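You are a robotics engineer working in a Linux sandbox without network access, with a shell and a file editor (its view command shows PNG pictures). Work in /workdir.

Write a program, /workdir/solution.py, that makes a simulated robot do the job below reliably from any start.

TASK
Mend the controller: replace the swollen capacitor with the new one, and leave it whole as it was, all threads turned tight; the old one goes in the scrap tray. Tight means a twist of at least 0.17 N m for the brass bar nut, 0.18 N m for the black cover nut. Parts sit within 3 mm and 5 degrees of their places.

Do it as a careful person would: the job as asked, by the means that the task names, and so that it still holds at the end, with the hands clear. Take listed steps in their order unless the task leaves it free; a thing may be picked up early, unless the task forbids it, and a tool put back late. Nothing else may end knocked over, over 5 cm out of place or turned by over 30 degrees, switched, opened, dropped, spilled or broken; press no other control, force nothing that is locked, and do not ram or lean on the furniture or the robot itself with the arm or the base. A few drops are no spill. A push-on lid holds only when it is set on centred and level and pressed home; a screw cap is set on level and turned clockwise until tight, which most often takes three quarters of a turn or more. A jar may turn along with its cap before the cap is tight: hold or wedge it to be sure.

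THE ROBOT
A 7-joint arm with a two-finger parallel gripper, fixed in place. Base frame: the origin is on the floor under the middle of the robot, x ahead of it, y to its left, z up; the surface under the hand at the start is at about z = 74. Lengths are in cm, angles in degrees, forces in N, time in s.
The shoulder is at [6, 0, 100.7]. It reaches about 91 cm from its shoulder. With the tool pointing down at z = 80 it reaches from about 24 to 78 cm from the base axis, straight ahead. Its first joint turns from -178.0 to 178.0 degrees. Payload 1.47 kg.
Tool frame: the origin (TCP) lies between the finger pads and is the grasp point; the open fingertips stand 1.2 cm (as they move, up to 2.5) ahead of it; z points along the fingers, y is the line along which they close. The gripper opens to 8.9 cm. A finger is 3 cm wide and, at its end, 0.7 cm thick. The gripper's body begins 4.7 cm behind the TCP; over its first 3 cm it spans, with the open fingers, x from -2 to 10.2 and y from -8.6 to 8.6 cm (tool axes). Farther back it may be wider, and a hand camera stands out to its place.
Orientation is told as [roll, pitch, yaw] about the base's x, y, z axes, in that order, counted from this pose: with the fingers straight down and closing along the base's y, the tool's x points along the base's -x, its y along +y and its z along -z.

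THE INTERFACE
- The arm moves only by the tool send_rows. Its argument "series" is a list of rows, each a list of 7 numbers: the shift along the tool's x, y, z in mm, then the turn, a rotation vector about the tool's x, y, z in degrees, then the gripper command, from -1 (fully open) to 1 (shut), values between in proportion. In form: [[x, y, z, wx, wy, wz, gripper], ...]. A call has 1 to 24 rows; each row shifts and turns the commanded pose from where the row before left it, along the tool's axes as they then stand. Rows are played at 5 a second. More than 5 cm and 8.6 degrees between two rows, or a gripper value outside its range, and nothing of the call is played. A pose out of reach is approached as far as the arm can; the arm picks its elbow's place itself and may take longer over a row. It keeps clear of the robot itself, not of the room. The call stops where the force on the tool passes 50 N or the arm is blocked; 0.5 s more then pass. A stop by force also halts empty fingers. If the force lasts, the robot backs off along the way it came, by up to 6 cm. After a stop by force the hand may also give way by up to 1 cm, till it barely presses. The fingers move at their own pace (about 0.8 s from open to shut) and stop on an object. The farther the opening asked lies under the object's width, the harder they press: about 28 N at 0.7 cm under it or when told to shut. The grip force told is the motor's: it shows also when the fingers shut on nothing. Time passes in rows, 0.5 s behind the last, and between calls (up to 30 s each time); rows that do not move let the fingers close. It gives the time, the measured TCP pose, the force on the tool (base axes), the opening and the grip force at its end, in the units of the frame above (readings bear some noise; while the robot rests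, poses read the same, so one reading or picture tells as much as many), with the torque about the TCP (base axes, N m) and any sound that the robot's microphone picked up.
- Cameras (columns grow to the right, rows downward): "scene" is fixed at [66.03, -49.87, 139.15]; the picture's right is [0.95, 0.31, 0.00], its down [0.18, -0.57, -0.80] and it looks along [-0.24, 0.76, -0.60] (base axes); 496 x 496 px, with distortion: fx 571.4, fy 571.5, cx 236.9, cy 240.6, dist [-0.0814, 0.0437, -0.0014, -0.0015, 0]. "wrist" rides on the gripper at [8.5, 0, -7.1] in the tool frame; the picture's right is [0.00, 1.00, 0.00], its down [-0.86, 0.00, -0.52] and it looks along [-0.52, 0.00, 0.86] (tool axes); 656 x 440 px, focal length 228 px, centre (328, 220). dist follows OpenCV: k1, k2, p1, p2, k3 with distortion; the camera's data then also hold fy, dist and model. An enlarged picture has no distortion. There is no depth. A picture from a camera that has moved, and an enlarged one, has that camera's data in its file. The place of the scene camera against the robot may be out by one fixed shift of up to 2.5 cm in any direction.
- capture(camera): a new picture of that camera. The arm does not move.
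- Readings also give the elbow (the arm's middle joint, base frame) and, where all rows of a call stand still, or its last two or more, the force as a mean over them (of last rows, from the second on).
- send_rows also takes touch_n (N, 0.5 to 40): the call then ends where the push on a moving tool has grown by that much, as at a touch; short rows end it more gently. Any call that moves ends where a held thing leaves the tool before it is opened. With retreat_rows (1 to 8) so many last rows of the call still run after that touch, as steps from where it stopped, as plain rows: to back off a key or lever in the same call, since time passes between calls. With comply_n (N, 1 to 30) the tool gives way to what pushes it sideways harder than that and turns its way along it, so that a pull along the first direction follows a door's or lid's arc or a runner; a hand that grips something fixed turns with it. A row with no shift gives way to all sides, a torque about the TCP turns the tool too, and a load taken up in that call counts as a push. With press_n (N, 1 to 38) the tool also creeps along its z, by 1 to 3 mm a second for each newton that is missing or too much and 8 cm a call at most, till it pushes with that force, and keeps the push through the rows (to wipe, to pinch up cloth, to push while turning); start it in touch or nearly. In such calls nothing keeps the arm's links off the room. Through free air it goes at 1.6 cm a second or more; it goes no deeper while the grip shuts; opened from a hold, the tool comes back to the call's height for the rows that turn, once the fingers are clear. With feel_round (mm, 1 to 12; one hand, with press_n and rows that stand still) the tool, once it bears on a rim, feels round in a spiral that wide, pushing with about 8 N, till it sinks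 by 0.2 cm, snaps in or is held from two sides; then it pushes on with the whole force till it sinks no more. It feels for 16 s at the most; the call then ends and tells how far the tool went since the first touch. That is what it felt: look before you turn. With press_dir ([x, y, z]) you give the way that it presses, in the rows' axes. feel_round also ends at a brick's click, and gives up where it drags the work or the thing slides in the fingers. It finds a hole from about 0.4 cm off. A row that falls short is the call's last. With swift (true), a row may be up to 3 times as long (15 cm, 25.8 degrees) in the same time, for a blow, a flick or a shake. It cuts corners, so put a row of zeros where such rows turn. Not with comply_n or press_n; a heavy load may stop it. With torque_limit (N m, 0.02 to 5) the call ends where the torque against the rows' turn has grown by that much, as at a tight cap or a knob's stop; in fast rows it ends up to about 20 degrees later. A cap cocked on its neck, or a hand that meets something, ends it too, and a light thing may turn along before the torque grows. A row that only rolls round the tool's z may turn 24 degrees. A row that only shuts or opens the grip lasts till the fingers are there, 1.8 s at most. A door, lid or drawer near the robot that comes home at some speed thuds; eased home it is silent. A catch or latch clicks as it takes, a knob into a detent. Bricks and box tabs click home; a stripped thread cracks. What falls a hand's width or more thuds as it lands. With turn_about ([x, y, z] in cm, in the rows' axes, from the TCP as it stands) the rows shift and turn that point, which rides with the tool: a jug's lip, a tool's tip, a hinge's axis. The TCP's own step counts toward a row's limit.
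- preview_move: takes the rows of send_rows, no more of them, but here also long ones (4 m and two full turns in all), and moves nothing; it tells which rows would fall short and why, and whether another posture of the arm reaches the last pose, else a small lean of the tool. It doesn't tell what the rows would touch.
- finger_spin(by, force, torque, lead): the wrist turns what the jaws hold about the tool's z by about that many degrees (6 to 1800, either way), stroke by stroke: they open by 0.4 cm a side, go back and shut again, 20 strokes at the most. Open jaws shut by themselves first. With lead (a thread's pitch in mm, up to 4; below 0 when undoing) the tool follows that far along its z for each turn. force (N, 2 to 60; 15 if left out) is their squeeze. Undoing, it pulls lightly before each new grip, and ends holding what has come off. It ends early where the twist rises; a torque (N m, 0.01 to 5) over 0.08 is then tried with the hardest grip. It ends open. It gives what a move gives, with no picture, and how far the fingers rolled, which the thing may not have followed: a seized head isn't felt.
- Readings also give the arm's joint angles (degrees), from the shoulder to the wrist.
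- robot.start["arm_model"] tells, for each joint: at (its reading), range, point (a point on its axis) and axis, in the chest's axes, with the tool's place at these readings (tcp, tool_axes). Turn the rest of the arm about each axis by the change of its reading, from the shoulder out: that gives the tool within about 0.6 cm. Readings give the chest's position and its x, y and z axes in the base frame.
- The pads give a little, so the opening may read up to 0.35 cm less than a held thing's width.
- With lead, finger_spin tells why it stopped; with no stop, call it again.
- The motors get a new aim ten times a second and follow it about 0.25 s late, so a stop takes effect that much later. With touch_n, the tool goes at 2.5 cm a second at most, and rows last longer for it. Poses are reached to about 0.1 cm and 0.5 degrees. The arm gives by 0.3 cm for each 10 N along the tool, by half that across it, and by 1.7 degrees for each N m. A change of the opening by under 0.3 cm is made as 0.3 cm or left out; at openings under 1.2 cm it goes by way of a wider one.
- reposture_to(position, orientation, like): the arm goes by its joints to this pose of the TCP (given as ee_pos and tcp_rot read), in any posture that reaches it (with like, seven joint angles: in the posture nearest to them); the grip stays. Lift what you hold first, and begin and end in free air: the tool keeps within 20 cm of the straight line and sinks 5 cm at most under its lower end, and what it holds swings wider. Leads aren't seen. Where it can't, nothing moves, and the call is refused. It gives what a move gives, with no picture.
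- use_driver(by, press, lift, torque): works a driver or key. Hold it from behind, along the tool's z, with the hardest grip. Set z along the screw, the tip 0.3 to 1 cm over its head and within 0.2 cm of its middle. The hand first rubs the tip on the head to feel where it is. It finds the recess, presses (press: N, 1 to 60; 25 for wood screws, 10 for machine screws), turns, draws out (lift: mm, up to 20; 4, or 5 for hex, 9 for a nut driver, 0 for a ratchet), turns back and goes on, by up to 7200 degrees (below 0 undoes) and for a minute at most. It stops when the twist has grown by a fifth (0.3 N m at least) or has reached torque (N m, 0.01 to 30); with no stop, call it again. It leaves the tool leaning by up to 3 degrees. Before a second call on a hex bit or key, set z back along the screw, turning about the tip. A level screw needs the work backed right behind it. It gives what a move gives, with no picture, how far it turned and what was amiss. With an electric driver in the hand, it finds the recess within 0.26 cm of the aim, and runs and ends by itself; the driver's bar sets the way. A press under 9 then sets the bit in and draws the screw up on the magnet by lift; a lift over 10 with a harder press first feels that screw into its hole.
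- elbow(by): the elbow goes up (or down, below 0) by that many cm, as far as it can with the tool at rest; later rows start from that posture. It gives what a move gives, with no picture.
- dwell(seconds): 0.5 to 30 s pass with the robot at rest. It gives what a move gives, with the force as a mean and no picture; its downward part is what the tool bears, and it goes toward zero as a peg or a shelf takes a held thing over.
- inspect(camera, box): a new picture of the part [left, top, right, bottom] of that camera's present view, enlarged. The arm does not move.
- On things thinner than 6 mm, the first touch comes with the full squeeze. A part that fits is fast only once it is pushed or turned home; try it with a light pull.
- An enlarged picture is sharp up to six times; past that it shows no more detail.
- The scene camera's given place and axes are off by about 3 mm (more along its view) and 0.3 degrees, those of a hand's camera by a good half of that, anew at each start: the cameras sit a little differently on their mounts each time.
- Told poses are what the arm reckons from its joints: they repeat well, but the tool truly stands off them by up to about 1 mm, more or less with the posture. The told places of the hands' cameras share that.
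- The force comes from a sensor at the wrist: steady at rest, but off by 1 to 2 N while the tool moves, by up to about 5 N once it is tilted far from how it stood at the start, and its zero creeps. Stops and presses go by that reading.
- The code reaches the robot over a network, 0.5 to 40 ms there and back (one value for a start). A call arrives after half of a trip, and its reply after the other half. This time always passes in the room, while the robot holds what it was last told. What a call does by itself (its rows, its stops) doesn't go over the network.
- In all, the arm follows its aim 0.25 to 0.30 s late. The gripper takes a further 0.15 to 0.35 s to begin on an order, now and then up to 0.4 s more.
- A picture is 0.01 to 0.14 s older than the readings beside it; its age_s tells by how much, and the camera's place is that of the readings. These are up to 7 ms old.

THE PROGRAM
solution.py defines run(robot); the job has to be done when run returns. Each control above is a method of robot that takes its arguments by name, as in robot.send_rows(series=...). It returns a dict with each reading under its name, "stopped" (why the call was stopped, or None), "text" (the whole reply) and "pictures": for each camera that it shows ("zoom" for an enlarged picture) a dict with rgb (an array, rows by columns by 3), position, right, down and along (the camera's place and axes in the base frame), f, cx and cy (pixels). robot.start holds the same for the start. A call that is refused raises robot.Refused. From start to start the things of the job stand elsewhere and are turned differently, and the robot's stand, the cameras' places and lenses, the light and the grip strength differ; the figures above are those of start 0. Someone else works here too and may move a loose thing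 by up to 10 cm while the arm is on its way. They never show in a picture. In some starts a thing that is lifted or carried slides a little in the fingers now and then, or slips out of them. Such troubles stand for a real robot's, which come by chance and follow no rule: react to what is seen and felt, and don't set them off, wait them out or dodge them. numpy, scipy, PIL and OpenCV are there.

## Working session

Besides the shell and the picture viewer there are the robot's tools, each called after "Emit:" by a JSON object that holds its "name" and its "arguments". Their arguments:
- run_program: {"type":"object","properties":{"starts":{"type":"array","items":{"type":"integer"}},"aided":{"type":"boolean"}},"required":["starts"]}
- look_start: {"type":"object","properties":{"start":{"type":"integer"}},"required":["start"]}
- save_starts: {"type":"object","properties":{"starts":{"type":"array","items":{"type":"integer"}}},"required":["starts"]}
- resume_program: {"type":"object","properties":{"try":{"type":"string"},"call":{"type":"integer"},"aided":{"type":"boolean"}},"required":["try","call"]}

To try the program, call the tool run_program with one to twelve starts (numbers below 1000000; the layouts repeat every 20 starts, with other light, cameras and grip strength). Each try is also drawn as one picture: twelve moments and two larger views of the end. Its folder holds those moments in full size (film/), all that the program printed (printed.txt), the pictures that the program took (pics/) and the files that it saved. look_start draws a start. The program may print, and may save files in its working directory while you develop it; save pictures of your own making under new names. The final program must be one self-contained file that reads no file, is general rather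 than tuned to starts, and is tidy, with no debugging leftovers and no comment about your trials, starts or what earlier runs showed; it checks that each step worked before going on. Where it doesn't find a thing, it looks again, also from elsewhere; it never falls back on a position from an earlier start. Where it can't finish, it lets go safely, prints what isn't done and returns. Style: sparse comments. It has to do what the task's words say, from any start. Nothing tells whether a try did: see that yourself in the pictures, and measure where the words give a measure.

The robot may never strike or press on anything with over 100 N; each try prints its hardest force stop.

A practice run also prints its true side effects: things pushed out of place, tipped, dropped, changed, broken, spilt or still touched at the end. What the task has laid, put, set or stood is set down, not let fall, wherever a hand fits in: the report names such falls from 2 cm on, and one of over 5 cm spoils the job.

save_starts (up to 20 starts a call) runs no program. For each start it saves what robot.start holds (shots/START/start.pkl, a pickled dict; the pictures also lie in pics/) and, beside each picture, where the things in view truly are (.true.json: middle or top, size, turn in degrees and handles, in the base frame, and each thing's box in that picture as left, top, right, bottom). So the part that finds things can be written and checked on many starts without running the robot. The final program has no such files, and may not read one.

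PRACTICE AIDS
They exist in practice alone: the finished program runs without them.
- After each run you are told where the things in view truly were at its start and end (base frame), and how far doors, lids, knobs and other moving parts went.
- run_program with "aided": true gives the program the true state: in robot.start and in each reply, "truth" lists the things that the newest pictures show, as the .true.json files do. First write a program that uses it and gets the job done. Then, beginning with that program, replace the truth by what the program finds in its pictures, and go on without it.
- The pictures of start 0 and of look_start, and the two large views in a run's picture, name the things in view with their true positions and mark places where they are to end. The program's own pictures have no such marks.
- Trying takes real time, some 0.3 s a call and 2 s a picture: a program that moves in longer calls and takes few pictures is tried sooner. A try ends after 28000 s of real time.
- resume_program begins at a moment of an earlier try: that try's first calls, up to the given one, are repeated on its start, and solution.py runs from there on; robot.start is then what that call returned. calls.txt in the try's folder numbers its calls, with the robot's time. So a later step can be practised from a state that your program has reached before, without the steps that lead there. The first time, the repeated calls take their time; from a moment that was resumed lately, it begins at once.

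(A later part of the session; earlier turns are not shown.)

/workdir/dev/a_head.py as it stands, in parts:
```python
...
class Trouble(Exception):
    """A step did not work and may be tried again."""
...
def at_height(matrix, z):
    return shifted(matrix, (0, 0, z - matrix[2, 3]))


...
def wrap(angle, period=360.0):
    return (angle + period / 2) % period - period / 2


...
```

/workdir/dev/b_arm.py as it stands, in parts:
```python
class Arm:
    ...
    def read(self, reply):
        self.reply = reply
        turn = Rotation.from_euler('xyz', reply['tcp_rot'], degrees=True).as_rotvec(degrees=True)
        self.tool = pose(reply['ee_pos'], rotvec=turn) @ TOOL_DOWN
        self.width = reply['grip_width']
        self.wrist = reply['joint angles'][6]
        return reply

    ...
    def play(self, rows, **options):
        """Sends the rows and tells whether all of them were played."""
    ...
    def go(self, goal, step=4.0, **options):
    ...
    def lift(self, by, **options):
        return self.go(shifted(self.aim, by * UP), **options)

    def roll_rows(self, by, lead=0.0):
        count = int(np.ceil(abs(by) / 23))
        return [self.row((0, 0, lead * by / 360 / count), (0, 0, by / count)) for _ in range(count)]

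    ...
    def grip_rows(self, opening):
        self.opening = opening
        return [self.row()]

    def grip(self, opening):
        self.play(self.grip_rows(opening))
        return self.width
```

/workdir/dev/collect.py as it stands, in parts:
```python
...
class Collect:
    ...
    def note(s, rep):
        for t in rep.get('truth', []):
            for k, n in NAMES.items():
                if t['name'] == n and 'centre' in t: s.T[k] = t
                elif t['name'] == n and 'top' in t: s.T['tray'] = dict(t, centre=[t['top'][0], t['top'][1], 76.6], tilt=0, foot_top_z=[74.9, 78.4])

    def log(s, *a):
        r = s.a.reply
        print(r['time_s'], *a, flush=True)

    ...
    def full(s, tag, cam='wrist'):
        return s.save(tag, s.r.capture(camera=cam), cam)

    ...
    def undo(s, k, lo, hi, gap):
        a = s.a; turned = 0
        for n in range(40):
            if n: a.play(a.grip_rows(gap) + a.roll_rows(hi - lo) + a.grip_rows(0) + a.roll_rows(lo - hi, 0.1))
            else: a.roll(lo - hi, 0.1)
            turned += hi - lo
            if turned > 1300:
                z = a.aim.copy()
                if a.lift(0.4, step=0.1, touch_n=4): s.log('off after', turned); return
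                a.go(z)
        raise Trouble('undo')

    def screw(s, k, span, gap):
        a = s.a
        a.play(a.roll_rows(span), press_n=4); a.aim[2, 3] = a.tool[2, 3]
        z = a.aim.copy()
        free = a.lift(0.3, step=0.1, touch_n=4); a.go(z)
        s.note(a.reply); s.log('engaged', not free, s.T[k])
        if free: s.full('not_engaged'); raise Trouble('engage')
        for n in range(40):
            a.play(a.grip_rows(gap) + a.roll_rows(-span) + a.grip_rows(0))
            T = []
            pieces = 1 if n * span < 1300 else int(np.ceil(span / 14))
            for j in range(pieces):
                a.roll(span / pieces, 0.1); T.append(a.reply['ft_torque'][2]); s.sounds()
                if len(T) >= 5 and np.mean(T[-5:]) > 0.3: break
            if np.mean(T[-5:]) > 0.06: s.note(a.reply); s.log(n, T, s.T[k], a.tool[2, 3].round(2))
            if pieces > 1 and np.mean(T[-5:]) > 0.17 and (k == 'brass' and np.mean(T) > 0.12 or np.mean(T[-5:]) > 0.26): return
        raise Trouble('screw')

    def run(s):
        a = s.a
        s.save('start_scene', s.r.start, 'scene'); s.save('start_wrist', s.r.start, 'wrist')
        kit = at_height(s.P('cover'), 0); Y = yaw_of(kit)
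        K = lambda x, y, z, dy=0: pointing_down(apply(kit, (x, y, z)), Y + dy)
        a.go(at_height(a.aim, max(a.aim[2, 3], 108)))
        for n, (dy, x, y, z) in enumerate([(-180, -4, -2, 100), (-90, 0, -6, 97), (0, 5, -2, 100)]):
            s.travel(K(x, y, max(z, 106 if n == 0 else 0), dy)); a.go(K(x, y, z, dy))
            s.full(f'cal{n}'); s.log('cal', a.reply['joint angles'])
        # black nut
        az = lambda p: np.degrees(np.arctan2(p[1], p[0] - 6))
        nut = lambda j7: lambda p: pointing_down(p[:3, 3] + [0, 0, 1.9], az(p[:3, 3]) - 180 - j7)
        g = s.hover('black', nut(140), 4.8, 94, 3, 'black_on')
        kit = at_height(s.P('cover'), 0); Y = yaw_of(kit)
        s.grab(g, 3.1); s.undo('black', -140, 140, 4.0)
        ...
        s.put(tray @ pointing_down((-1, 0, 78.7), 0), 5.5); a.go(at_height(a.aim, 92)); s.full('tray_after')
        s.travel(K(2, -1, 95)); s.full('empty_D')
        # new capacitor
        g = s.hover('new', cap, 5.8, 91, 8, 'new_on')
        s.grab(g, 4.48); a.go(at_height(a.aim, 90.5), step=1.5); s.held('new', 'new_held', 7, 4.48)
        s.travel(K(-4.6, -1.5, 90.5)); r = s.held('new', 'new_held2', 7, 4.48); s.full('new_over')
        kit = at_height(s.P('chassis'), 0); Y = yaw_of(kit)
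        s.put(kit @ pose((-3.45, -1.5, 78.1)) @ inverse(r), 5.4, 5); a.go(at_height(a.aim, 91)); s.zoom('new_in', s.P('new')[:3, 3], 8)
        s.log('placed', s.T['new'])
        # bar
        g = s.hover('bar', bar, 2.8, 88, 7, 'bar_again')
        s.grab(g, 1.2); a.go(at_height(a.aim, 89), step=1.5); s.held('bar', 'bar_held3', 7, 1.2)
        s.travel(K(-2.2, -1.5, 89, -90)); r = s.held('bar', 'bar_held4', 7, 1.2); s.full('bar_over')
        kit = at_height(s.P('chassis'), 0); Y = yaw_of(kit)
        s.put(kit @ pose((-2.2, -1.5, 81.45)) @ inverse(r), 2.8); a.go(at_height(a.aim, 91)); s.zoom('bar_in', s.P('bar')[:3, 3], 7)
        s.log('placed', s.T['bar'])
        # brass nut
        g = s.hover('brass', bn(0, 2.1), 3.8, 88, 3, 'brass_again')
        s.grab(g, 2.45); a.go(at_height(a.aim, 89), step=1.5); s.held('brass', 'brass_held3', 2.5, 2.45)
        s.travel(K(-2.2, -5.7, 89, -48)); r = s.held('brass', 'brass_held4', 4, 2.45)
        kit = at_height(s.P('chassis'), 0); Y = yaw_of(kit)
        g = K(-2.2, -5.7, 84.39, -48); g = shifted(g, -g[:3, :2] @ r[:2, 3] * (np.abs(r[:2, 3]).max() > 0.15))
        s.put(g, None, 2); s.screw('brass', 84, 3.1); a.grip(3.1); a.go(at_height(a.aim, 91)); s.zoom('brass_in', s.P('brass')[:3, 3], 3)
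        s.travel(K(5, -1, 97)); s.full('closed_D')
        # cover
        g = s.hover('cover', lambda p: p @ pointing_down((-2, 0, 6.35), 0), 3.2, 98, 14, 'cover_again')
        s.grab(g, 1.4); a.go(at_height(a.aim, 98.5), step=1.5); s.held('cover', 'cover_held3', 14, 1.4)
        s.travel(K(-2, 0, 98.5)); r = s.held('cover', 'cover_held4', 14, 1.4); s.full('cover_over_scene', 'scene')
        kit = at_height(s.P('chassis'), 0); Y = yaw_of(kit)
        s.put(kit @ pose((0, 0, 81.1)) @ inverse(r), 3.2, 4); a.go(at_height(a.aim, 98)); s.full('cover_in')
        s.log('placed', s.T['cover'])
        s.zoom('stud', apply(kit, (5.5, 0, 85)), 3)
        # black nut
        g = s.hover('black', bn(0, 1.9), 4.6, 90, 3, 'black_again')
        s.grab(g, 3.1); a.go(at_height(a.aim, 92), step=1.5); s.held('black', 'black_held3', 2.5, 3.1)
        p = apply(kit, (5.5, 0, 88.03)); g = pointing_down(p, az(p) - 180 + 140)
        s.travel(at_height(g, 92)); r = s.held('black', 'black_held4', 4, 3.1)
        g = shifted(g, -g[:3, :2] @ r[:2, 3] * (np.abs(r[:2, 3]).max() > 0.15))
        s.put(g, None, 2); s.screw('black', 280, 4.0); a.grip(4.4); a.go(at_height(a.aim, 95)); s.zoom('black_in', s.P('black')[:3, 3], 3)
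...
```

```bash
cd /workdir; python3 - <<'EOF'
s = open('dev/collect.py').read()
old = s[s.index("        a.play(a.roll_rows(span), press_n=4); a.aim[2, 3] = a.tool[2, 3]"):s.index("        for n in range(40):\n            a.play(a.grip_rows(gap) + a.roll_rows(-span)")]
new = '''        turned = 0; z0 = a.tool[2, 3]
        while True:
            a.play(a.roll_rows(span), press_n=4); turned += span
            if turned >= 400:
                z = a.aim.copy()
                free = a.lift(0.9, step=0.1, touch_n=8); a.go(z, touch_n=4)
                s.note(a.reply); s.log('engaged', not free, turned, s.T[k]['foot_top_z'], a.tool[2, 3])
                if not free: break
            if turned > 900: s.full('not_engaged'); raise Trouble('engage')
            a.grip(gap); a.go(at_height(a.aim, z0)); a.play(a.roll_rows(-span) + a.grip_rows(0))
'''
s = s.replace(old, new)
s = s.replace("pieces = 1 if n * span < 1300 else", "pieces = 1 if n * span < 1000 else")
s = s.replace("""        a.go(at_height(a.aim, max(a.aim[2, 3], 108)))
""", """        a.go(at_height(a.aim, max(a.aim[2, 3], 112)))
        if abs(a.reply['joint angles'][2]) > 15:
            p = a.aim[:3, 3]; azi = np.degrees(np.arctan2(p[1], p[0] - 6))
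            try:
                a.read(s.r.reposture_to(position=[float(v) for v in p], orientation=[0, 0, float(wrap(Y - 180))], like=[float(azi), 0, 0, 100, 0, 80, float(wrap(azi - Y))])); a.aim = a.tool.copy()
                s.log('reposture', a.reply['joint angles'], a.reply['stopped'])
            except s.r.Refused as e: s.log('REFUSED', e)
""")
s = s.replace("s.log(n, T, s.T[k], a.tool[2, 3].round(2))", "s.log(n, T, s.T[k]['yaw'], s.T[k]['foot_top_z'], a.tool[2, 3].round(2))")
s = s.replace("s.log('placed', s.T['new'])", "s.log('placed', s.T['new']['centre'], s.T['new']['yaw'])").replace("s.log('placed', s.T['bar'])", "s.log('placed', s.T['bar']['centre'])").replace("s.log('placed', s.T['cover'])", "s.log('placed', s.T['cover']['centre'])")
open('dev/collect.py', 'w').write(s)
EOF
cat dev/a_head.py dev/b_arm.py dev/collect.py > solution.py
```

```text
(no output)
```

Emit:
{"name": "run_program", "arguments": {"starts": [2,3,4,5,6,7,8,9,10,11,12,13], "aided": true}}

```text
start 2: the program ran to its end; ended at 700 s after 411 calls; force stops 0; side effects: none; picture: runs/020_start2/film.png
truly, at the start (base frame, cm): new capacitor middle [56.8, -33.2, 77.5], turned 7.0 degrees; controller cover middle [49.6, -10.8, 81.1], turned -83.0 degrees; black cover nut middle [50.2, -16.3, 85.5], turned -83.0 degrees; scrap tray top [42.0, -36.4, 75.3], turned -83.0 degrees; controller chassis middle [49.6, -10.8, 80.1], turned -83.0 degrees; blue kit board middle [46.5, -10.2, 76.0], turned -83.0 degrees
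truly, at the end (base frame, cm): controller cover middle [49.1, -11.0, 81.1], turned -83.0 degrees; black cover nut middle [49.8, -16.4, 85.5], turned -60.0 degrees; swollen capacitor middle [41.8, -36.6, 77.6], turned 7.0 degrees; scrap tray top [41.9, -36.4, 75.3], turned -83.0 degrees; controller chassis middle [49.2, -10.9, 80.1], turned -83.0 degrees; blue kit board middle [46.4, -10.2, 76.0], turned -83.0 degrees; controller leaflet middle [78.0, -11.2, 87.3], turned -82.0 degrees; scrap tray middle [41.9, -36.4, 76.6], turned -83.0 degrees
.0, 123.3, -2.1, 67.8, 75.0]
16.8 cal [4.9, -15.6, -20.0, 131.7, -6.2, 63.1, -18.6]
21.0 cal [19.6, -6.0, -38.7, 116.6, -4.2, 68.1, -114.6]
30.3 grip 3.12 27.9
97.7 off after 2240
98.5 held black black_held [-0.1 -0.1  2. ] yaw 58 tilt 0 w 3.21
102.3 held black black_held2 [-0.2 -0.1  1.9] yaw 58 tilt 1 w 3.21
106.6 touch 0.04 [0.4, -0.1, 0.1] w 3.21
120.1 grip 1.41 27.5
122.3 held cover cover_held [-2.  -0.1  6.4] yaw 0 tilt 0 w 1.41
124.5 held cover cover_held2 [-2.  -0.1  6.4] yaw 0 tilt 0 w 1.41
131.5 touch 0.01 [0.2, -0.1, -2.2] w 1.41
147.0 grip 2.43 27.7
268.4 off after 2184
269.1 held brass brass_held [-0.1 -0.1  2.1] yaw 75 tilt 0 w 2.4
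271.8 held brass brass_held2 [ 0.1 -0.1  2.2] yaw 75 tilt 0 w 2.4
278.9 touch 0.09 [0.3, -0.4, 0.2] w 2.4
291.9 grip 1.2 27.5
293.7 held bar bar_held [0.  0.  2.1] yaw 90 tilt 0 w 1.2
296.6 held bar bar_held2 [ 0.2 -0.1  2.1] yaw 90 tilt 0 w 1.2
303.2 touch 0.01 [0.0, -0.3, 1.0] w 1.2
315.6 grip 4.47 27.7
317.8 held old old_held [-1.1 -0.1  1.3] yaw 0 tilt 90 w 4.47
320.2 held old old_held2 [-1.1 -0.1  1.3] yaw 0 tilt 91 w 4.47
327.1 touch 0.13 [1.0, -1.0, -0.5] w 4.47
342.2 grip 4.47 28.4
344.4 held new new_held [-1.2 -0.1  1.3] yaw 0 tilt 90 w 4.47
346.7 held new new_held2 [-1.2 -0.2  1.3] yaw 0 tilt 90 w 4.47
353.8 touch 0.01 [0.9, -0.1, 0.2] w 4.47
356.1 placed [47.5, -7.5, 78.1] 7.0
363.6 grip 1.2 27.7
365.8 held bar bar_held3 [ 0.  -0.1  2.2] yaw 90 tilt 0 w 1.2
368.8 held bar bar_held4 [-0.1  0.   2.2] yaw 90 tilt 0 w 1.2
373.4 touch -0.02 [0.0, -1.0, 0.6] w 1.2
375.6 placed [47.6, -8.8, 81.4]
384.9 grip 2.4 27.5
387.1 held brass brass_held3 [ 0.1 -0.1  2.1] yaw 75 tilt 0 w 2.4
389.2 held brass brass_held4 [-0.1 -0.1  2.1] yaw 75 tilt 0 w 2.4
393.2 touch 0.08 [0.5, -1.1, 0.0] w 2.4
422.2 engaged True 420 [81.3, 83.0] 84.33
554.9 21 [0.28, 0.16, 0.18, 0.23, 0.07, 0.24] -99.0 [80.8, 82.5] 83.99
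573.4 grip 1.41 27.8
575.6 held cover cover_held3 [-1.9 -0.   6.4] yaw 0 tilt 0 w 1.41
577.8 held cover cover_held4 [-1.9 -0.1  6.4] yaw 0 tilt 0 w 1.41
584.9 touch 0.01 [0.6, -0.8, -2.5] w 1.41
587.7 placed [49.2, -10.9, 81.1]
597.4 grip 3.21 27.7
600.0 held black black_held3 [ 0.  -0.   1.9] yaw 58 tilt 1 w 3.21
602.4 held black black_held4 [ 0.1 -0.1  1.9] yaw 58 tilt 1 w 3.21
606.2 touch -0.03 [2.6, -2.4, -2.2] w 3.21
622.8 engaged True 560 [84.9, 86.9] 87.76
696.9 5 [-0.05, 0.01, 0.01, 0.02, 0.01, 0.01, 0.01, 0.02, 0.02, 0.01, 0.01, 0.02, 0.02, 0.02, -0.07, 0.2, 0.36, 0.6, 0.44] -60.0 [84.5, 86.5] 87.28
700.3 DONE

start 3: the program ran to its end; ended at 686 s after 409 calls; force stops 0; side effects: none; picture: runs/020_start3/film.png
truly, at the start (base frame, cm): new capacitor middle [64.7, 23.0, 77.5], turned 42.0 degrees; controller cover middle [45.9, 37.2, 81.1], turned -48.0 degrees; black cover nut middle [49.6, 33.1, 85.5], turned -48.0 degrees; scrap tray top [54.5, 11.9, 75.3], turned -48.0 degrees; scrap tray middle [54.5, 11.9, 76.6], turned -48.0 degrees
truly, at the end (base frame, cm): controller cover middle [45.8, 37.2, 81.1], turned -48.0 degrees; black cover nut middle [49.4, 33.1, 85.5], turned 3.0 degrees; swollen capacitor middle [54.6, 11.8, 77.6], turned 42.0 degrees; controller chassis middle [45.7, 37.2, 80.1], turned -48.0 degrees; blue kit board middle [42.9, 35.9, 76.0], turned -48.0 degrees; controller leaflet middle [66.2, 49.3, 87.3], turned -47.0 degrees; scrap tray middle [54.4, 11.9, 76.6], turned -48.0 degrees
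 cal [7.9, 3.6, 36.2, 112.9, -2.4, 64.2, 2.8]
16.9 cal [6.4, 11.6, 34.6, 99.4, -7.0, 71.1, -89.6]
25.6 grip 3.16 27.4
94.3 off after 2240
95.0 held black black_held [0.1 0.  2.1] yaw 37 tilt 0 w 3.16
98.6 held black black_held2 [ 0.1 -0.   2.1] yaw 37 tilt 0 w 3.16
102.9 touch 0.16 [0.4, 0.1, 0.4] w 3.16
114.8 grip 1.4 28.4
117.0 held cover cover_held [-2.1 -0.   6.3] yaw 0 tilt 0 w 1.4
119.3 held cover cover_held2 [-2.1  0.   6.2] yaw 0 tilt 0 w 1.4
126.5 touch -0.08 [0.2, -0.2, -2.0] w 1.4
140.3 grip 2.44 27.9
259.0 off after 2184
259.7 held brass brass_held [-0.  0.  2.] yaw 77 tilt 0 w 2.44
262.3 held brass brass_held2 [ 0.  -0.   2.1] yaw 77 tilt 0 w 2.44
269.5 touch 0.03 [0.4, -0.1, 0.8] w 2.44
280.5 grip 1.2 27.9
282.3 held bar bar_held [0.1 0.  2.1] yaw 90 tilt 0 w 1.2
285.2 held bar bar_held2 [ 0.  -0.   2.1] yaw 90 tilt 0 w 1.2
292.0 touch -0.05 [0.6, 0.7, 0.2] w 1.2
303.7 grip 4.48 27.8
305.9 held old old_held [-1.2 -0.   1.2] yaw 0 tilt 90 w 4.48
308.3 held old old_held2 [-1.3  0.   1.2] yaw 0 tilt 90 w 4.48
315.3 touch 0.03 [0.4, 0.3, -0.1] w 4.48
330.2 grip 4.48 28.2
332.4 held new new_held [-1.2 -0.   1.2] yaw 0 tilt 90 w 4.48
334.6 held new new_held2 [-1.3 -0.1  1.2] yaw 0 tilt 90 w 4.48
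341.8 touch -0.02 [0.7, 0.0, 0.3] w 4.48
344.1 placed [42.3, 38.8, 78.1] 42.0
351.4 grip 1.2 27.8
353.6 held bar bar_held3 [-0.  -0.   2.1] yaw 90 tilt 0 w 1.2
356.4 held bar bar_held4 [-0.  -0.   2.1] yaw 90 tilt 0 w 1.2
361.0 touch 0.02 [0.2, -0.1, 1.0] w 1.2
363.1 placed [43.2, 37.8, 81.4]
372.3 grip 2.4 28.3
374.4 held brass brass_held3 [-0. -0.  2.] yaw 76 tilt 1 w 2.4
376.4 held brass brass_held4 [-0. -0.  2.] yaw 76 tilt 1 w 2.4
380.5 touch -0.09 [0.5, -0.2, 0.5] w 2.4
409.5 engaged True 420 [81.3, 83.0] 84.01
535.0 20 [0.02, 0.03, 0.04, 0.13, 0.29, 0.22] -32.0 [80.8, 82.5] 83.88
542.9 21 [0.29, 0.19, 0.15, 0.26, 0.05, 0.22] -34.0 [80.8, 82.5] 83.66
560.6 grip 1.4 27.6
562.7 held cover cover_held3 [-2.1  0.   6.3] yaw 0 tilt 0 w 1.4
565.0 held cover cover_held4 [-2.  -0.   6.4] yaw 0 tilt 0 w 1.4
572.0 touch -0.04 [0.2, 0.2, -1.9] w 1.4
574.3 placed [45.9, 37.2, 81.1]
583.8 grip 3.16 28.0
586.3 held black black_held3 [-0.2 -0.   1.9] yaw 37 tilt 0 w 3.16
588.7 held black black_held4 [-0.2  0.   1.9] yaw 37 tilt 1 w 3.16
592.5 touch -0.01 [0.3, 0.3, 0.9] w 3.16
609.6 engaged True 560 [84.9, 86.9] 87.66
681.8 5 [0.05, 0.03, 0.05, 0.04, 0.05, 0.04, 0.04, 0.05, 0.05, 0.03, 0.05, 0.05, 0.03, 0.11, 0.28, 0.48, 0.33, 0.53] 3.0 [84.5, 86.5] 87.25
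686.1 DONE

start 4: the program ran to its end; ended at 689 s after 409 calls; force stops 0; side effects: none; picture: runs/020_start4/film.png
truly, at the start (base frame, cm): new capacitor middle [64.6, 17.5, 77.5], turned 50.0 degrees; controller cover middle [44.1, 29.1, 81.1], turned -40.0 degrees; black cover nut middle [48.3, 25.5, 85.5], turned -40.0 degrees; scrap tray top [55.9, 5.2, 75.3], turned -40.0 degrees; scrap tray middle [55.9, 5.2, 76.6], turned -40.0 degrees
truly, at the end (base frame, cm): controller cover middle [43.7, 29.2, 81.1], turned -41.0 degrees; black cover nut middle [47.9, 25.6, 85.5], turned -1.0 degrees; swollen capacitor middle [56.0, 5.2, 77.6], turned 50.0 degrees; controller chassis middle [43.8, 29.2, 80.1], turned -41.0 degrees; blue kit board middle [41.3, 27.5, 76.0], turned -40.0 degrees; scrap tray middle [55.8, 5.3, 76.6], turned -40.0 degrees; controller leaflet middle [62.5, 50.9, 87.3], turned -42.0 degrees
 126.3, 5.5, 63.3, -19.0]
15.9 cal [13.1, -0.2, 17.8, 111.6, 0.1, 68.8, -109.3]
25.1 grip 3.17 27.7
95.7 off after 2240
96.5 held black black_held [-0.  0.  2.] yaw 48 tilt 0 w 3.11
100.4 held black black_held2 [-0.   0.   2.1] yaw 48 tilt 1 w 3.11
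104.5 touch 0.17 [0.0, -0.3, 0.9] w 3.11
117.2 grip 1.4 27.8
119.3 held cover cover_held [-2.1 -0.   6.2] yaw 0 tilt 0 w 1.4
121.5 held cover cover_held2 [-2.1 -0.   6.2] yaw 0 tilt 0 w 1.4
128.8 touch -0.11 [0.1, -0.2, -2.2] w 1.4
143.0 grip 2.45 27.9
263.1 off after 2184
263.9 held brass brass_held [0.1 0.  2.1] yaw 74 tilt 0 w 2.45
266.4 held brass brass_held2 [ 0.2 -0.   2.1] yaw 74 tilt 0 w 2.45
273.5 touch 0.07 [-0.1, 0.1, 0.1] w 2.45
284.7 grip 1.21 28.0
286.5 held bar bar_held [ 0.1 -0.   2.1] yaw 90 tilt 0 w 1.21
289.3 held bar bar_held2 [0.  0.  2.1] yaw 90 tilt 0 w 1.21
295.9 touch 0.05 [0.4, 0.6, 0.3] w 1.21
308.2 grip 4.48 27.7
310.4 held old old_held [-1.3  0.   1.1] yaw 0 tilt 90 w 4.48
312.8 held old old_held2 [-1.2  0.   1.1] yaw 0 tilt 90 w 4.48
319.9 touch -0.04 [0.3, 0.2, -0.1] w 4.48
334.8 grip 4.48 28.5
336.9 held new new_held [-1.2  0.   1.2] yaw 0 tilt 90 w 4.48
339.1 held new new_held2 [-1.2 -0.1  1.1] yaw 0 tilt 90 w 4.48
346.0 touch 0.02 [-0.5, -2.7, 1.6] w 4.48
349.2 placed [40.4, 30.3, 78.1] 49.0
356.6 grip 1.21 28.2
358.7 held bar bar_held3 [-0.2  0.   2.2] yaw 90 tilt 0 w 1.21
361.5 held bar bar_held4 [-0.2  0.   2.2] yaw 90 tilt 0 w 1.21
365.6 touch 0.23 [1.0, -0.3, -0.4] w 1.21
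368.1 placed [41.3, 29.6, 81.4]
377.1 grip 2.39 28.0
379.3 held brass brass_held3 [-0.2  0.   2. ] yaw 75 tilt 0 w 2.39
381.1 held brass brass_held4 [-0.1  0.   2.1] yaw 75 tilt 0 w 2.39
385.2 touch 0.01 [1.5, 0.8, -2.3] w 2.39
414.7 engaged True 420 [81.3, 83.0] 83.97
541.0 20 [0.0, -0.01, 0.05, 0.14, 0.32, 0.27] -28.0 [80.8, 82.5] 83.62
548.3 21 [0.13, 0.26, 0.19, 0.23, 0.08, 0.31] -29.0 [80.8, 82.5] 83.65
564.4 grip 1.4 27.6
566.6 held cover cover_held3 [-2.1  0.   6.4] yaw 0 tilt 0 w 1.4
568.8 held cover cover_held4 [-2.2  0.   6.4] yaw 0 tilt 0 w 1.4
575.8 touch 0.07 [1.3, 0.3, -2.3] w 1.4
578.1 placed [43.8, 29.2, 81.1]
587.5 grip 3.11 28.1
590.1 held black black_held3 [-0.1  0.   2. ] yaw 48 tilt 0 w 3.11
592.5 held black black_held4 [-0.1 -0.   2. ] yaw 49 tilt 0 w 3.11
596.2 touch 0.01 [0.2, 0.1, 0.4] w 3.11
612.6 engaged True 560 [84.9, 86.9] 87.69
685.2 5 [0.0, 0.03, 0.0, 0.03, 0.04, 0.03, 0.03, 0.04, 0.04, 0.03, 0.04, 0.04, 0.04, 0.12, 0.28, 0.23, 0.48, 0.57] -1.0 [84.5, 86.5] 87.46
689.4 DONE

start 5: the program ran to its end; ended at 582 s after 347 calls; force stops 0; side effects: none; picture: runs/020_start5/film.png
truly, at the start (base frame, cm): new capacitor middle [68.8, 30.4, 77.5], turned 49.0 degrees; controller cover middle [48.5, 42.2, 81.1], turned -41.0 degrees; black cover nut middle [52.6, 38.6, 85.5], turned -41.0 degrees; scrap tray top [60.0, 18.2, 75.3], turned -41.0 degrees; scrap tray middle [60.0, 18.2, 76.6], turned -41.0 degrees
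truly, at the end (base frame, cm): controller cover middle [48.4, 42.4, 81.1], turned -41.0 degrees; black cover nut middle [20.8, 48.9, 75.9], turned 97.0 degrees; swollen capacitor middle [60.0, 18.2, 77.5], turned 49.0 degrees; scrap tray top [59.9, 18.2, 75.3], turned -41.0 degrees; blue kit board middle [45.7, 40.7, 76.0], turned -41.0 degrees; controller chassis middle [48.4, 42.3, 80.1], turned -41.0 degrees; short return bend middle [15.6, 87.7, 76.7], turned -41.0 degrees
-15.6, 0.1, 108.0, -0.1, 87.5, 45.2] None
9.1 cal [28.4, 21.4, 25.3, 85.6, -9.1, 75.0, 95.2]
12.1 cal [12.0, 15.7, 36.5, 100.1, -10.0, 67.5, 1.9]
16.1 cal [5.0, 28.6, 46.5, 82.2, -20.4, 78.1, -86.9]
25.0 grip 3.19 28.1
94.0 off after 2240
94.7 held black black_held [0.1 0.  2.1] yaw 39 tilt 0 w 3.16
98.1 held black black_held2 [ 0.1 -0.   2. ] yaw 39 tilt 0 w 3.16
102.5 touch 0.15 [-0.1, -0.1, 0.2] w 3.16
114.1 grip 1.4 28.0
116.2 held cover cover_held [-2.1  0.   6.3] yaw 0 tilt 0 w 1.4
118.5 held cover cover_held2 [-2.1  0.   6.2] yaw 0 tilt 0 w 1.4
124.4 touch 0.91 [0.0, 0.0, -2.7] w 1.4
138.3 grip 2.44 27.8
258.6 off after 2184
259.5 held brass brass_held [ 0.  -0.   2.1] yaw 76 tilt 0 w 2.44
262.0 held brass brass_held2 [ 0.1 -0.   2. ] yaw 77 tilt 0 w 2.44
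269.0 touch -0.01 [0.3, -0.3, -0.1] w 2.44
279.9 grip 1.2 28.4
281.6 held bar bar_held [-0.  -0.   2.2] yaw 90 tilt 1 w 1.2
284.4 held bar bar_held2 [ 0.  -0.   2.2] yaw 90 tilt 1 w 1.2
291.0 touch 0.06 [0.3, -0.3, -0.3] w 1.2
303.0 grip 4.48 27.6
305.1 held old old_held [-1.3 -0.   1.2] yaw 0 tilt 90 w 4.48
307.5 held old old_held2 [-1.2 -0.   1.2] yaw 0 tilt 90 w 4.48
314.4 touch 0.01 [0.6, -0.1, -0.6] w 4.48
330.8 grip 4.48 27.0
332.9 held new new_held [-1.1  0.   1.2] yaw 0 tilt 90 w 4.48
335.1 held new new_held2 [-1.2  0.   1.1] yaw 0 tilt 90 w 4.48
341.7 touch 0.29 [-0.1, -0.4, -0.3] w 4.48
344.0 placed [44.8, 43.5, 78.1] 49.0
351.0 grip 1.2 27.6
353.1 held bar bar_held3 [-0.  -0.   2.2] yaw 90 tilt 0 w 1.2
355.9 held bar bar_held4 [-0.   0.   2.1] yaw 90 tilt 0 w 1.2
360.2 touch -0.05 [0.3, -0.1, -0.6] w 1.2
362.2 placed [45.7, 42.6, 81.4]
371.2 grip 2.41 28.0
373.3 held brass brass_held3 [-0.1 -0.1  2. ] yaw 76 tilt 0 w 2.41
375.3 held brass brass_held4 [-0.  -0.1  2.1] yaw 76 tilt 0 w 2.41
379.0 touch 0.1 [0.5, 1.0, -2.1] w 2.41
408.0 engaged True 420 [81.3, 83.0] 84.07
532.0 20 [-0.01, -0.02, -0.02, 0.01, 0.08, 0.26] -38.0 [80.8, 82.5] 83.67
539.9 21 [0.11, 0.22, 0.26, 0.05, 0.24, 0.13] -45.0 [80.8, 82.5] 83.72
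555.7 grip 1.4 27.6
557.8 held cover cover_held3 [-2.  -0.   6.4] yaw 0 tilt 0 w 1.4
560.8 held cover cover_held4 [-1.9  0.   6.4] yaw 0 tilt 0 w 1.4
567.4 touch 0.02 [0.2, -1.2, -3.7] w 1.4
570.4 placed [48.4, 42.4, 81.1]
580.1 grip 3.16 28.3
582.1 held black black_held3 [ 5.  -0.1 13.2] yaw 138 tilt 180 w 0.0
582.1 LOST black {'name': 'black cover nut', 'centre': [20.8, 48.9, 75.9], 'size': [3.2, 3.2, 2.0], 'yaw': 97.0, 'tilt': 180, 'foot_top_z': [74.9, 76.9]}
582.1 TROUBLE lost

start 6: the program ran to its end; ended at 266 s after 128 calls; force stops 0; side effects: none; picture: runs/020_start6/film.png
truly, at the start (base frame, cm): new capacitor middle [65.2, 9.4, 77.5], turned 42.0 degrees; controller cover middle [46.5, 23.7, 81.1], turned -48.0 degrees; black cover nut middle [50.1, 19.6, 85.5], turned -48.0 degrees; scrap tray top [54.9, -1.6, 75.3], turned -48.0 degrees; scrap tray middle [54.9, -1.6, 76.6], turned -48.0 degrees; controller chassis middle [46.5, 23.7, 80.1], turned -48.0 degrees; blue kit board middle [43.6, 22.5, 76.0], turned -48.0 degrees
truly, at the end (base frame, cm): new capacitor middle [65.2, 9.4, 77.5], turned 42.0 degrees; red clamp bar middle [43.9, 24.2, 81.4], turned -48.0 degrees; controller cover middle [29.5, 42.6, 80.5], turned -48.0 degrees; brass bar nut middle [38.4, 7.8, 75.7], turned -110.0 degrees; black cover nut middle [23.7, 29.7, 75.9], turned 0.0 degrees; swollen capacitor middle [43.1, 25.1, 78.1], turned 42.0 degrees; blue kit board middle [43.6, 22.4, 76.0], turned -48.0 degrees; controller chassis middle [46.5, 23.6, 80.1], turned -48.0 degrees; scrap tray middle [54.9, -1.6, 76.6], turned -48.0 degrees; controller leaflet middle [68.6, 38.8, 87.3], turned -48.0 degrees
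5.9 reposture [6.6, -13.8, -1.2, 106.2, -0.2, 87.7, 53.3] None
8.9 cal [16.7, -6.5, 17.4, 118.5, 2.0, 67.7, 81.2]
12.1 cal [18.5, -11.4, 9.5, 128.5, 2.1, 62.7, -14.8]
16.5 cal [24.8, -2.7, -1.0, 114.6, -0.3, 67.9, -108.0]
25.6 grip 3.16 27.9
93.6 off after 2240
94.4 held black black_held [-0.1 -0.   1.9] yaw 48 tilt 0 w 3.12
97.9 held black black_held2 [-0.1 -0.1  2.1] yaw 48 tilt 0 w 3.12
102.1 touch 0.08 [0.2, 0.1, 0.3] w 3.12
114.4 grip 1.4 28.2
116.6 held cover cover_held [-1.9 -0.1  6.4] yaw 0 tilt 0 w 1.4
118.8 held cover cover_held2 [-2.  -0.1  6.4] yaw 0 tilt 0 w 1.4
125.9 touch 0.05 [0.1, 0.3, -2.4] w 1.4
140.3 grip 2.46 27.6
261.9 off after 2184
262.6 held brass brass_held [-0.1 -0.   2.3] yaw 78 tilt 0 w 2.46
265.3 TRAVEL STOP stopped in row 6: the held thing left the tool; the commanded pose is now the measured one
265.3 SOUND ['heard: thud']
265.3 held brass brass_held2 [ 0.6 -3.2 14.4] yaw -62 tilt 180 w 0.0
265.3 LOST brass {'name': 'brass bar nut', 'centre': [38.4, 7.8, 75.7], 'size': [2.5, 2.5, 1.7], 'yaw': -110.0, 'tilt': 180, 'foot_top_z': [74.9, 76.6]}
265.3 TROUBLE lost

start 7: the program ran to its end; ended at 700 s after 417 calls; force stops 0; side effects: none; picture: runs/020_start7/film.png
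truly, at the start (base frame, cm): new capacitor middle [76.2, 17.3, 77.5], turned 47.0 degrees; controller cover middle [56.3, 29.9, 81.1], turned -43.0 degrees; black cover nut middle [60.3, 26.2, 85.5], turned -43.0 degrees; scrap tray top [66.9, 5.5, 75.3], turned -43.0 degrees; controller chassis middle [56.3, 29.9, 80.1], turned -43.0 degrees; blue kit board middle [53.5, 28.4, 76.0], turned -43.0 degrees
truly, at the end (base frame, cm): controller cover middle [56.6, 29.9, 81.1], turned -43.0 degrees; black cover nut middle [60.6, 26.2, 85.5], turned -7.0 degrees; swollen capacitor middle [67.0, 5.4, 77.6], turned 47.0 degrees; scrap tray top [67.0, 5.5, 75.3], turned -43.0 degrees; controller chassis middle [56.6, 29.9, 80.1], turned -43.0 degrees; blue kit board middle [53.6, 28.4, 76.0], turned -43.0 degrees; controller leaflet middle [74.1, 51.5, 87.3], turned -45.0 degrees; scrap tray middle [67.0, 5.5, 76.6], turned -43.0 degrees
9, 102.8, -3.5, 66.3, -15.7]
15.8 cal [8.7, 22.5, 21.3, 83.6, -8.3, 75.3, -106.4]
24.9 grip 3.12 27.9
93.4 off after 2240
94.1 held black black_held [-0.1 -0.1  2.1] yaw 53 tilt 0 w 3.17
97.7 held black black_held2 [-0.1  0.   2. ] yaw 53 tilt 0 w 3.17
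101.9 touch 0.15 [0.3, 0.5, 0.0] w 3.17
113.6 grip 1.39 27.8
115.8 held cover cover_held [-2.  -0.1  6.3] yaw 0 tilt 0 w 1.39
118.0 held cover cover_held2 [-2.1  0.   6.3] yaw 0 tilt 0 w 1.39
125.0 touch -0.04 [0.0, 0.2, -2.8] w 1.39
139.0 grip 2.45 27.7
259.1 off after 2184
259.9 held brass brass_held [-0.1 -0.   2.2] yaw 73 tilt 0 w 2.45
262.5 held brass brass_held2 [-0.1 -0.   2.2] yaw 73 tilt 0 w 2.45
269.6 touch 0.15 [0.0, 0.2, 0.3] w 2.45
280.7 grip 1.2 27.6
282.5 held bar bar_held [0.  0.1 2.1] yaw 90 tilt 0 w 1.2
285.3 held bar bar_held2 [ 0.  -0.   2.1] yaw 90 tilt 0 w 1.2
292.3 touch 0.01 [0.1, 0.2, -0.4] w 1.2
304.7 grip 4.49 28.0
306.8 held old old_held [-1.1 -0.   1.1] yaw 0 tilt 90 w 4.49
309.3 held old old_held2 [-1.1 -0.1  1.1] yaw 0 tilt 90 w 4.49
316.5 touch -0.02 [0.5, -0.2, -0.1] w 4.49
331.6 grip 4.49 27.3
333.9 held new new_held [-1.4 -0.1  1.4] yaw 0 tilt 90 w 4.49
337.9 held new new_held2 [-1.4 -0.1  1.3] yaw 0 tilt 90 w 4.49
344.6 touch 0.06 [-3.0, -3.6, 1.5] w 4.49
348.5 placed [52.9, 31.1, 78.1] 47.0
355.9 grip 1.2 27.8
358.1 held bar bar_held3 [ 0.1 -0.   2.1] yaw 90 tilt 1 w 1.2
360.9 held bar bar_held4 [0.1 0.  2. ] yaw 90 tilt 1 w 1.2
365.5 touch 0.08 [-0.2, 0.3, 0.3] w 1.2
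367.7 placed [53.8, 30.3, 81.4]
378.3 grip 2.4 28.4
380.5 held brass brass_held3 [ 0.1 -0.1  2. ] yaw 75 tilt 0 w 2.4
382.3 held brass brass_held4 [0.1 0.  2. ] yaw 75 tilt 0 w 2.4
386.3 touch -0.2 [1.1, -0.3, -3.1] w 2.45
415.5 engaged True 420 [81.3, 83.0] 83.89
550.4 21 [0.17, 0.22, 0.21, 0.07, 0.28, 0.0] -48.0 [80.8, 82.5] 83.49
558.0 22 [0.24, 0.05, 0.29, 0.12, 0.31, 0.14] -49.0 [80.8, 82.5] 83.51
575.4 grip 1.39 28.0
577.5 held cover cover_held3 [-2.  -0.1  6.4] yaw 0 tilt 0 w 1.39
579.8 held cover cover_held4 [-1.9 -0.1  6.3] yaw 0 tilt 0 w 1.39
586.9 touch 0.06 [-0.8, -0.1, -2.9] w 1.39
589.2 placed [56.6, 29.9, 81.1]
598.7 grip 3.17 27.6
601.2 held black black_held3 [ 0.1 -0.   1.7] yaw 52 tilt 1 w 3.17
603.7 held black black_held4 [-0.  -0.1  1.7] yaw 51 tilt 1 w 3.17
607.6 touch -0.2 [-1.3, -0.9, 0.0] w 3.17
623.7 engaged True 560 [84.9, 86.9] 87.6
696.0 5 [0.02, 0.03, 0.03, 0.01, 0.03, 0.02, 0.01, 0.0, 0.02, -0.01, 0.02, 0.03, 0.02, 0.09, 0.24, 0.4, 0.49, 0.57] -7.0 [84.5, 86.5] 87.22
699.6 DONE

start 8: the program ran to its end; ended at 556 s after 332 calls; force stops 0; side effects: none; picture: runs/020_start8/film.png
truly, at the start (base frame, cm): new capacitor middle [58.7, 27.7, 77.5], turned 49.0 degrees; controller cover middle [38.2, 39.4, 81.1], turned -41.0 degrees; black cover nut middle [42.4, 35.8, 85.5], turned -41.0 degrees; scrap tray top [50.0, 15.5, 75.3], turned -41.0 degrees
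truly, at the end (base frame, cm): new capacitor middle [34.5, 40.6, 78.1], turned 49.0 degrees; red clamp bar middle [35.5, 39.8, 81.4], turned -41.0 degrees; controller cover middle [19.0, 56.5, 80.5], turned -41.0 degrees; brass bar nut middle [32.7, 36.5, 81.7], turned -47.0 degrees; black cover nut middle [14.5, 42.7, 75.9], turned -5.0 degrees; swollen capacitor middle [49.7, 15.0, 77.6], turned 49.0 degrees; scrap tray top [49.9, 15.5, 75.3], turned -41.0 degrees; controller chassis middle [38.1, 39.4, 80.1], turned -41.0 degrees; blue kit board middle [35.5, 37.8, 76.0], turned -41.0 degrees; short return bend middle [4.9, 84.5, 76.7], turned -41.0 degrees; short return bend middle [8.5, 88.7, 76.7], turned -41.0 degrees; controller leaflet middle [54.7, 62.0, 87.3], turned -31.0 degrees; tall crossover bend middle [9.2, 95.4, 77.6], turned -41.0 degrees; short return bend middle [2.7, 93.7, 76.7], turned -41.0 degrees
6.5 cal [65.5, 3.1, -10.3, 107.9, 0.7, 69.1, 95.8]
9.6 cal [58.5, -3.9, -7.3, 120.7, -0.6, 63.1, 2.5]
13.7 cal [64.9, 2.7, -20.4, 108.5, 1.0, 68.9, -94.9]
22.4 grip 3.17 27.8
92.8 off after 2240
93.6 held black black_held [ 0. -0.  2.] yaw 36 tilt 0 w 3.17
97.0 held black black_held2 [0. 0. 2.] yaw 36 tilt 0 w 3.17
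101.1 touch 0.1 [-0.2, 0.1, 0.5] w 3.17
113.2 grip 1.41 27.6
115.3 held cover cover_held [-2.   0.   6.3] yaw 0 tilt 0 w 1.41
117.7 held cover cover_held2 [-1.9 -0.   6.7] yaw 0 tilt 2 w 1.41
123.7 touch 0.66 [-0.2, 0.0, -1.6] w 1.41
137.5 grip 2.44 27.8
256.7 off after 2184
257.5 held brass brass_held [ 0.1 -0.   2.1] yaw 76 tilt 0 w 2.44
260.1 held brass brass_held2 [ 0.  -0.1  2.2] yaw 76 tilt 0 w 2.44
267.2 touch 0.07 [-0.6, -0.5, 0.1] w 2.44
278.7 grip 1.21 27.7
280.4 held bar bar_held [0.1 0.  2.1] yaw 90 tilt 0 w 1.21
283.2 held bar bar_held2 [ 0.1 -0.   2.2] yaw 90 tilt 0 w 1.21
289.7 touch 0.02 [-0.4, 0.2, 0.2] w 1.21
302.6 grip 4.49 27.9
304.8 held old old_held [-1.3 -0.   1.1] yaw 0 tilt 90 w 4.49
307.2 held old old_held2 [-1.2 -0.   1.3] yaw 0 tilt 91 w 4.49
313.9 touch 0.21 [-0.3, -0.1, -1.2] w 4.49
328.8 grip 4.49 28.0
331.0 held new new_held [-1.1 -0.   1.2] yaw 0 tilt 90 w 4.49
333.2 held new new_held2 [-1.1 -0.1  1.1] yaw 0 tilt 90 w 4.49
340.1 touch 0.05 [-0.3, -0.5, 0.1] w 4.49
342.4 placed [34.6, 40.6, 78.1] 49.0
349.7 grip 1.21 27.8
351.9 held bar bar_held3 [-0. -0.  2.] yaw 90 tilt 0 w 1.21
354.9 held bar bar_held4 [-0.  -0.1  2. ] yaw 90 tilt 0 w 1.21
359.4 touch 0.03 [-0.3, -0.7, 0.5] w 1.21
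361.7 placed [35.6, 39.8, 81.4]
370.7 grip 2.4 27.4
372.8 held brass brass_held3 [-0.  0.  2.] yaw 76 tilt 1 w 2.4
374.6 held brass brass_held4 [-0.1 -0.1  2. ] yaw 76 tilt 1 w 2.4
378.5 touch 0.14 [-0.1, -0.4, 0.1] w 2.44
407.0 engaged True 420 [81.3, 83.0] 84.24
530.3 20 [-0.01, 0.02, -0.01, 0.0, 0.05, 0.25] -38.0 [80.8, 82.5] 83.74
538.0 21 [0.23, 0.21, 0.29, 0.12, 0.29, 0.13] -47.0 [80.8, 82.5] 83.72
554.1 grip 1.41 27.4
556.1 held cover cover_held3 [-2.1  0.3 18.2] yaw 0 tilt 0 w 0.0
556.1 LOST cover {'name': 'controller cover', 'centre': [19.0, 56.5, 80.5], 'size': [22.0, 16.0, 11.2], 'yaw': -41.0, 'tilt': 0, 'foot_top_z': [74.9, 86.1], 'handles': [[17.4, 57.8, 85.1]]}
556.1 TROUBLE lost

start 9: the program ran to its end; ended at 716 s after 410 calls; force stops 0; side effects: none; picture: runs/020_start9/film.png
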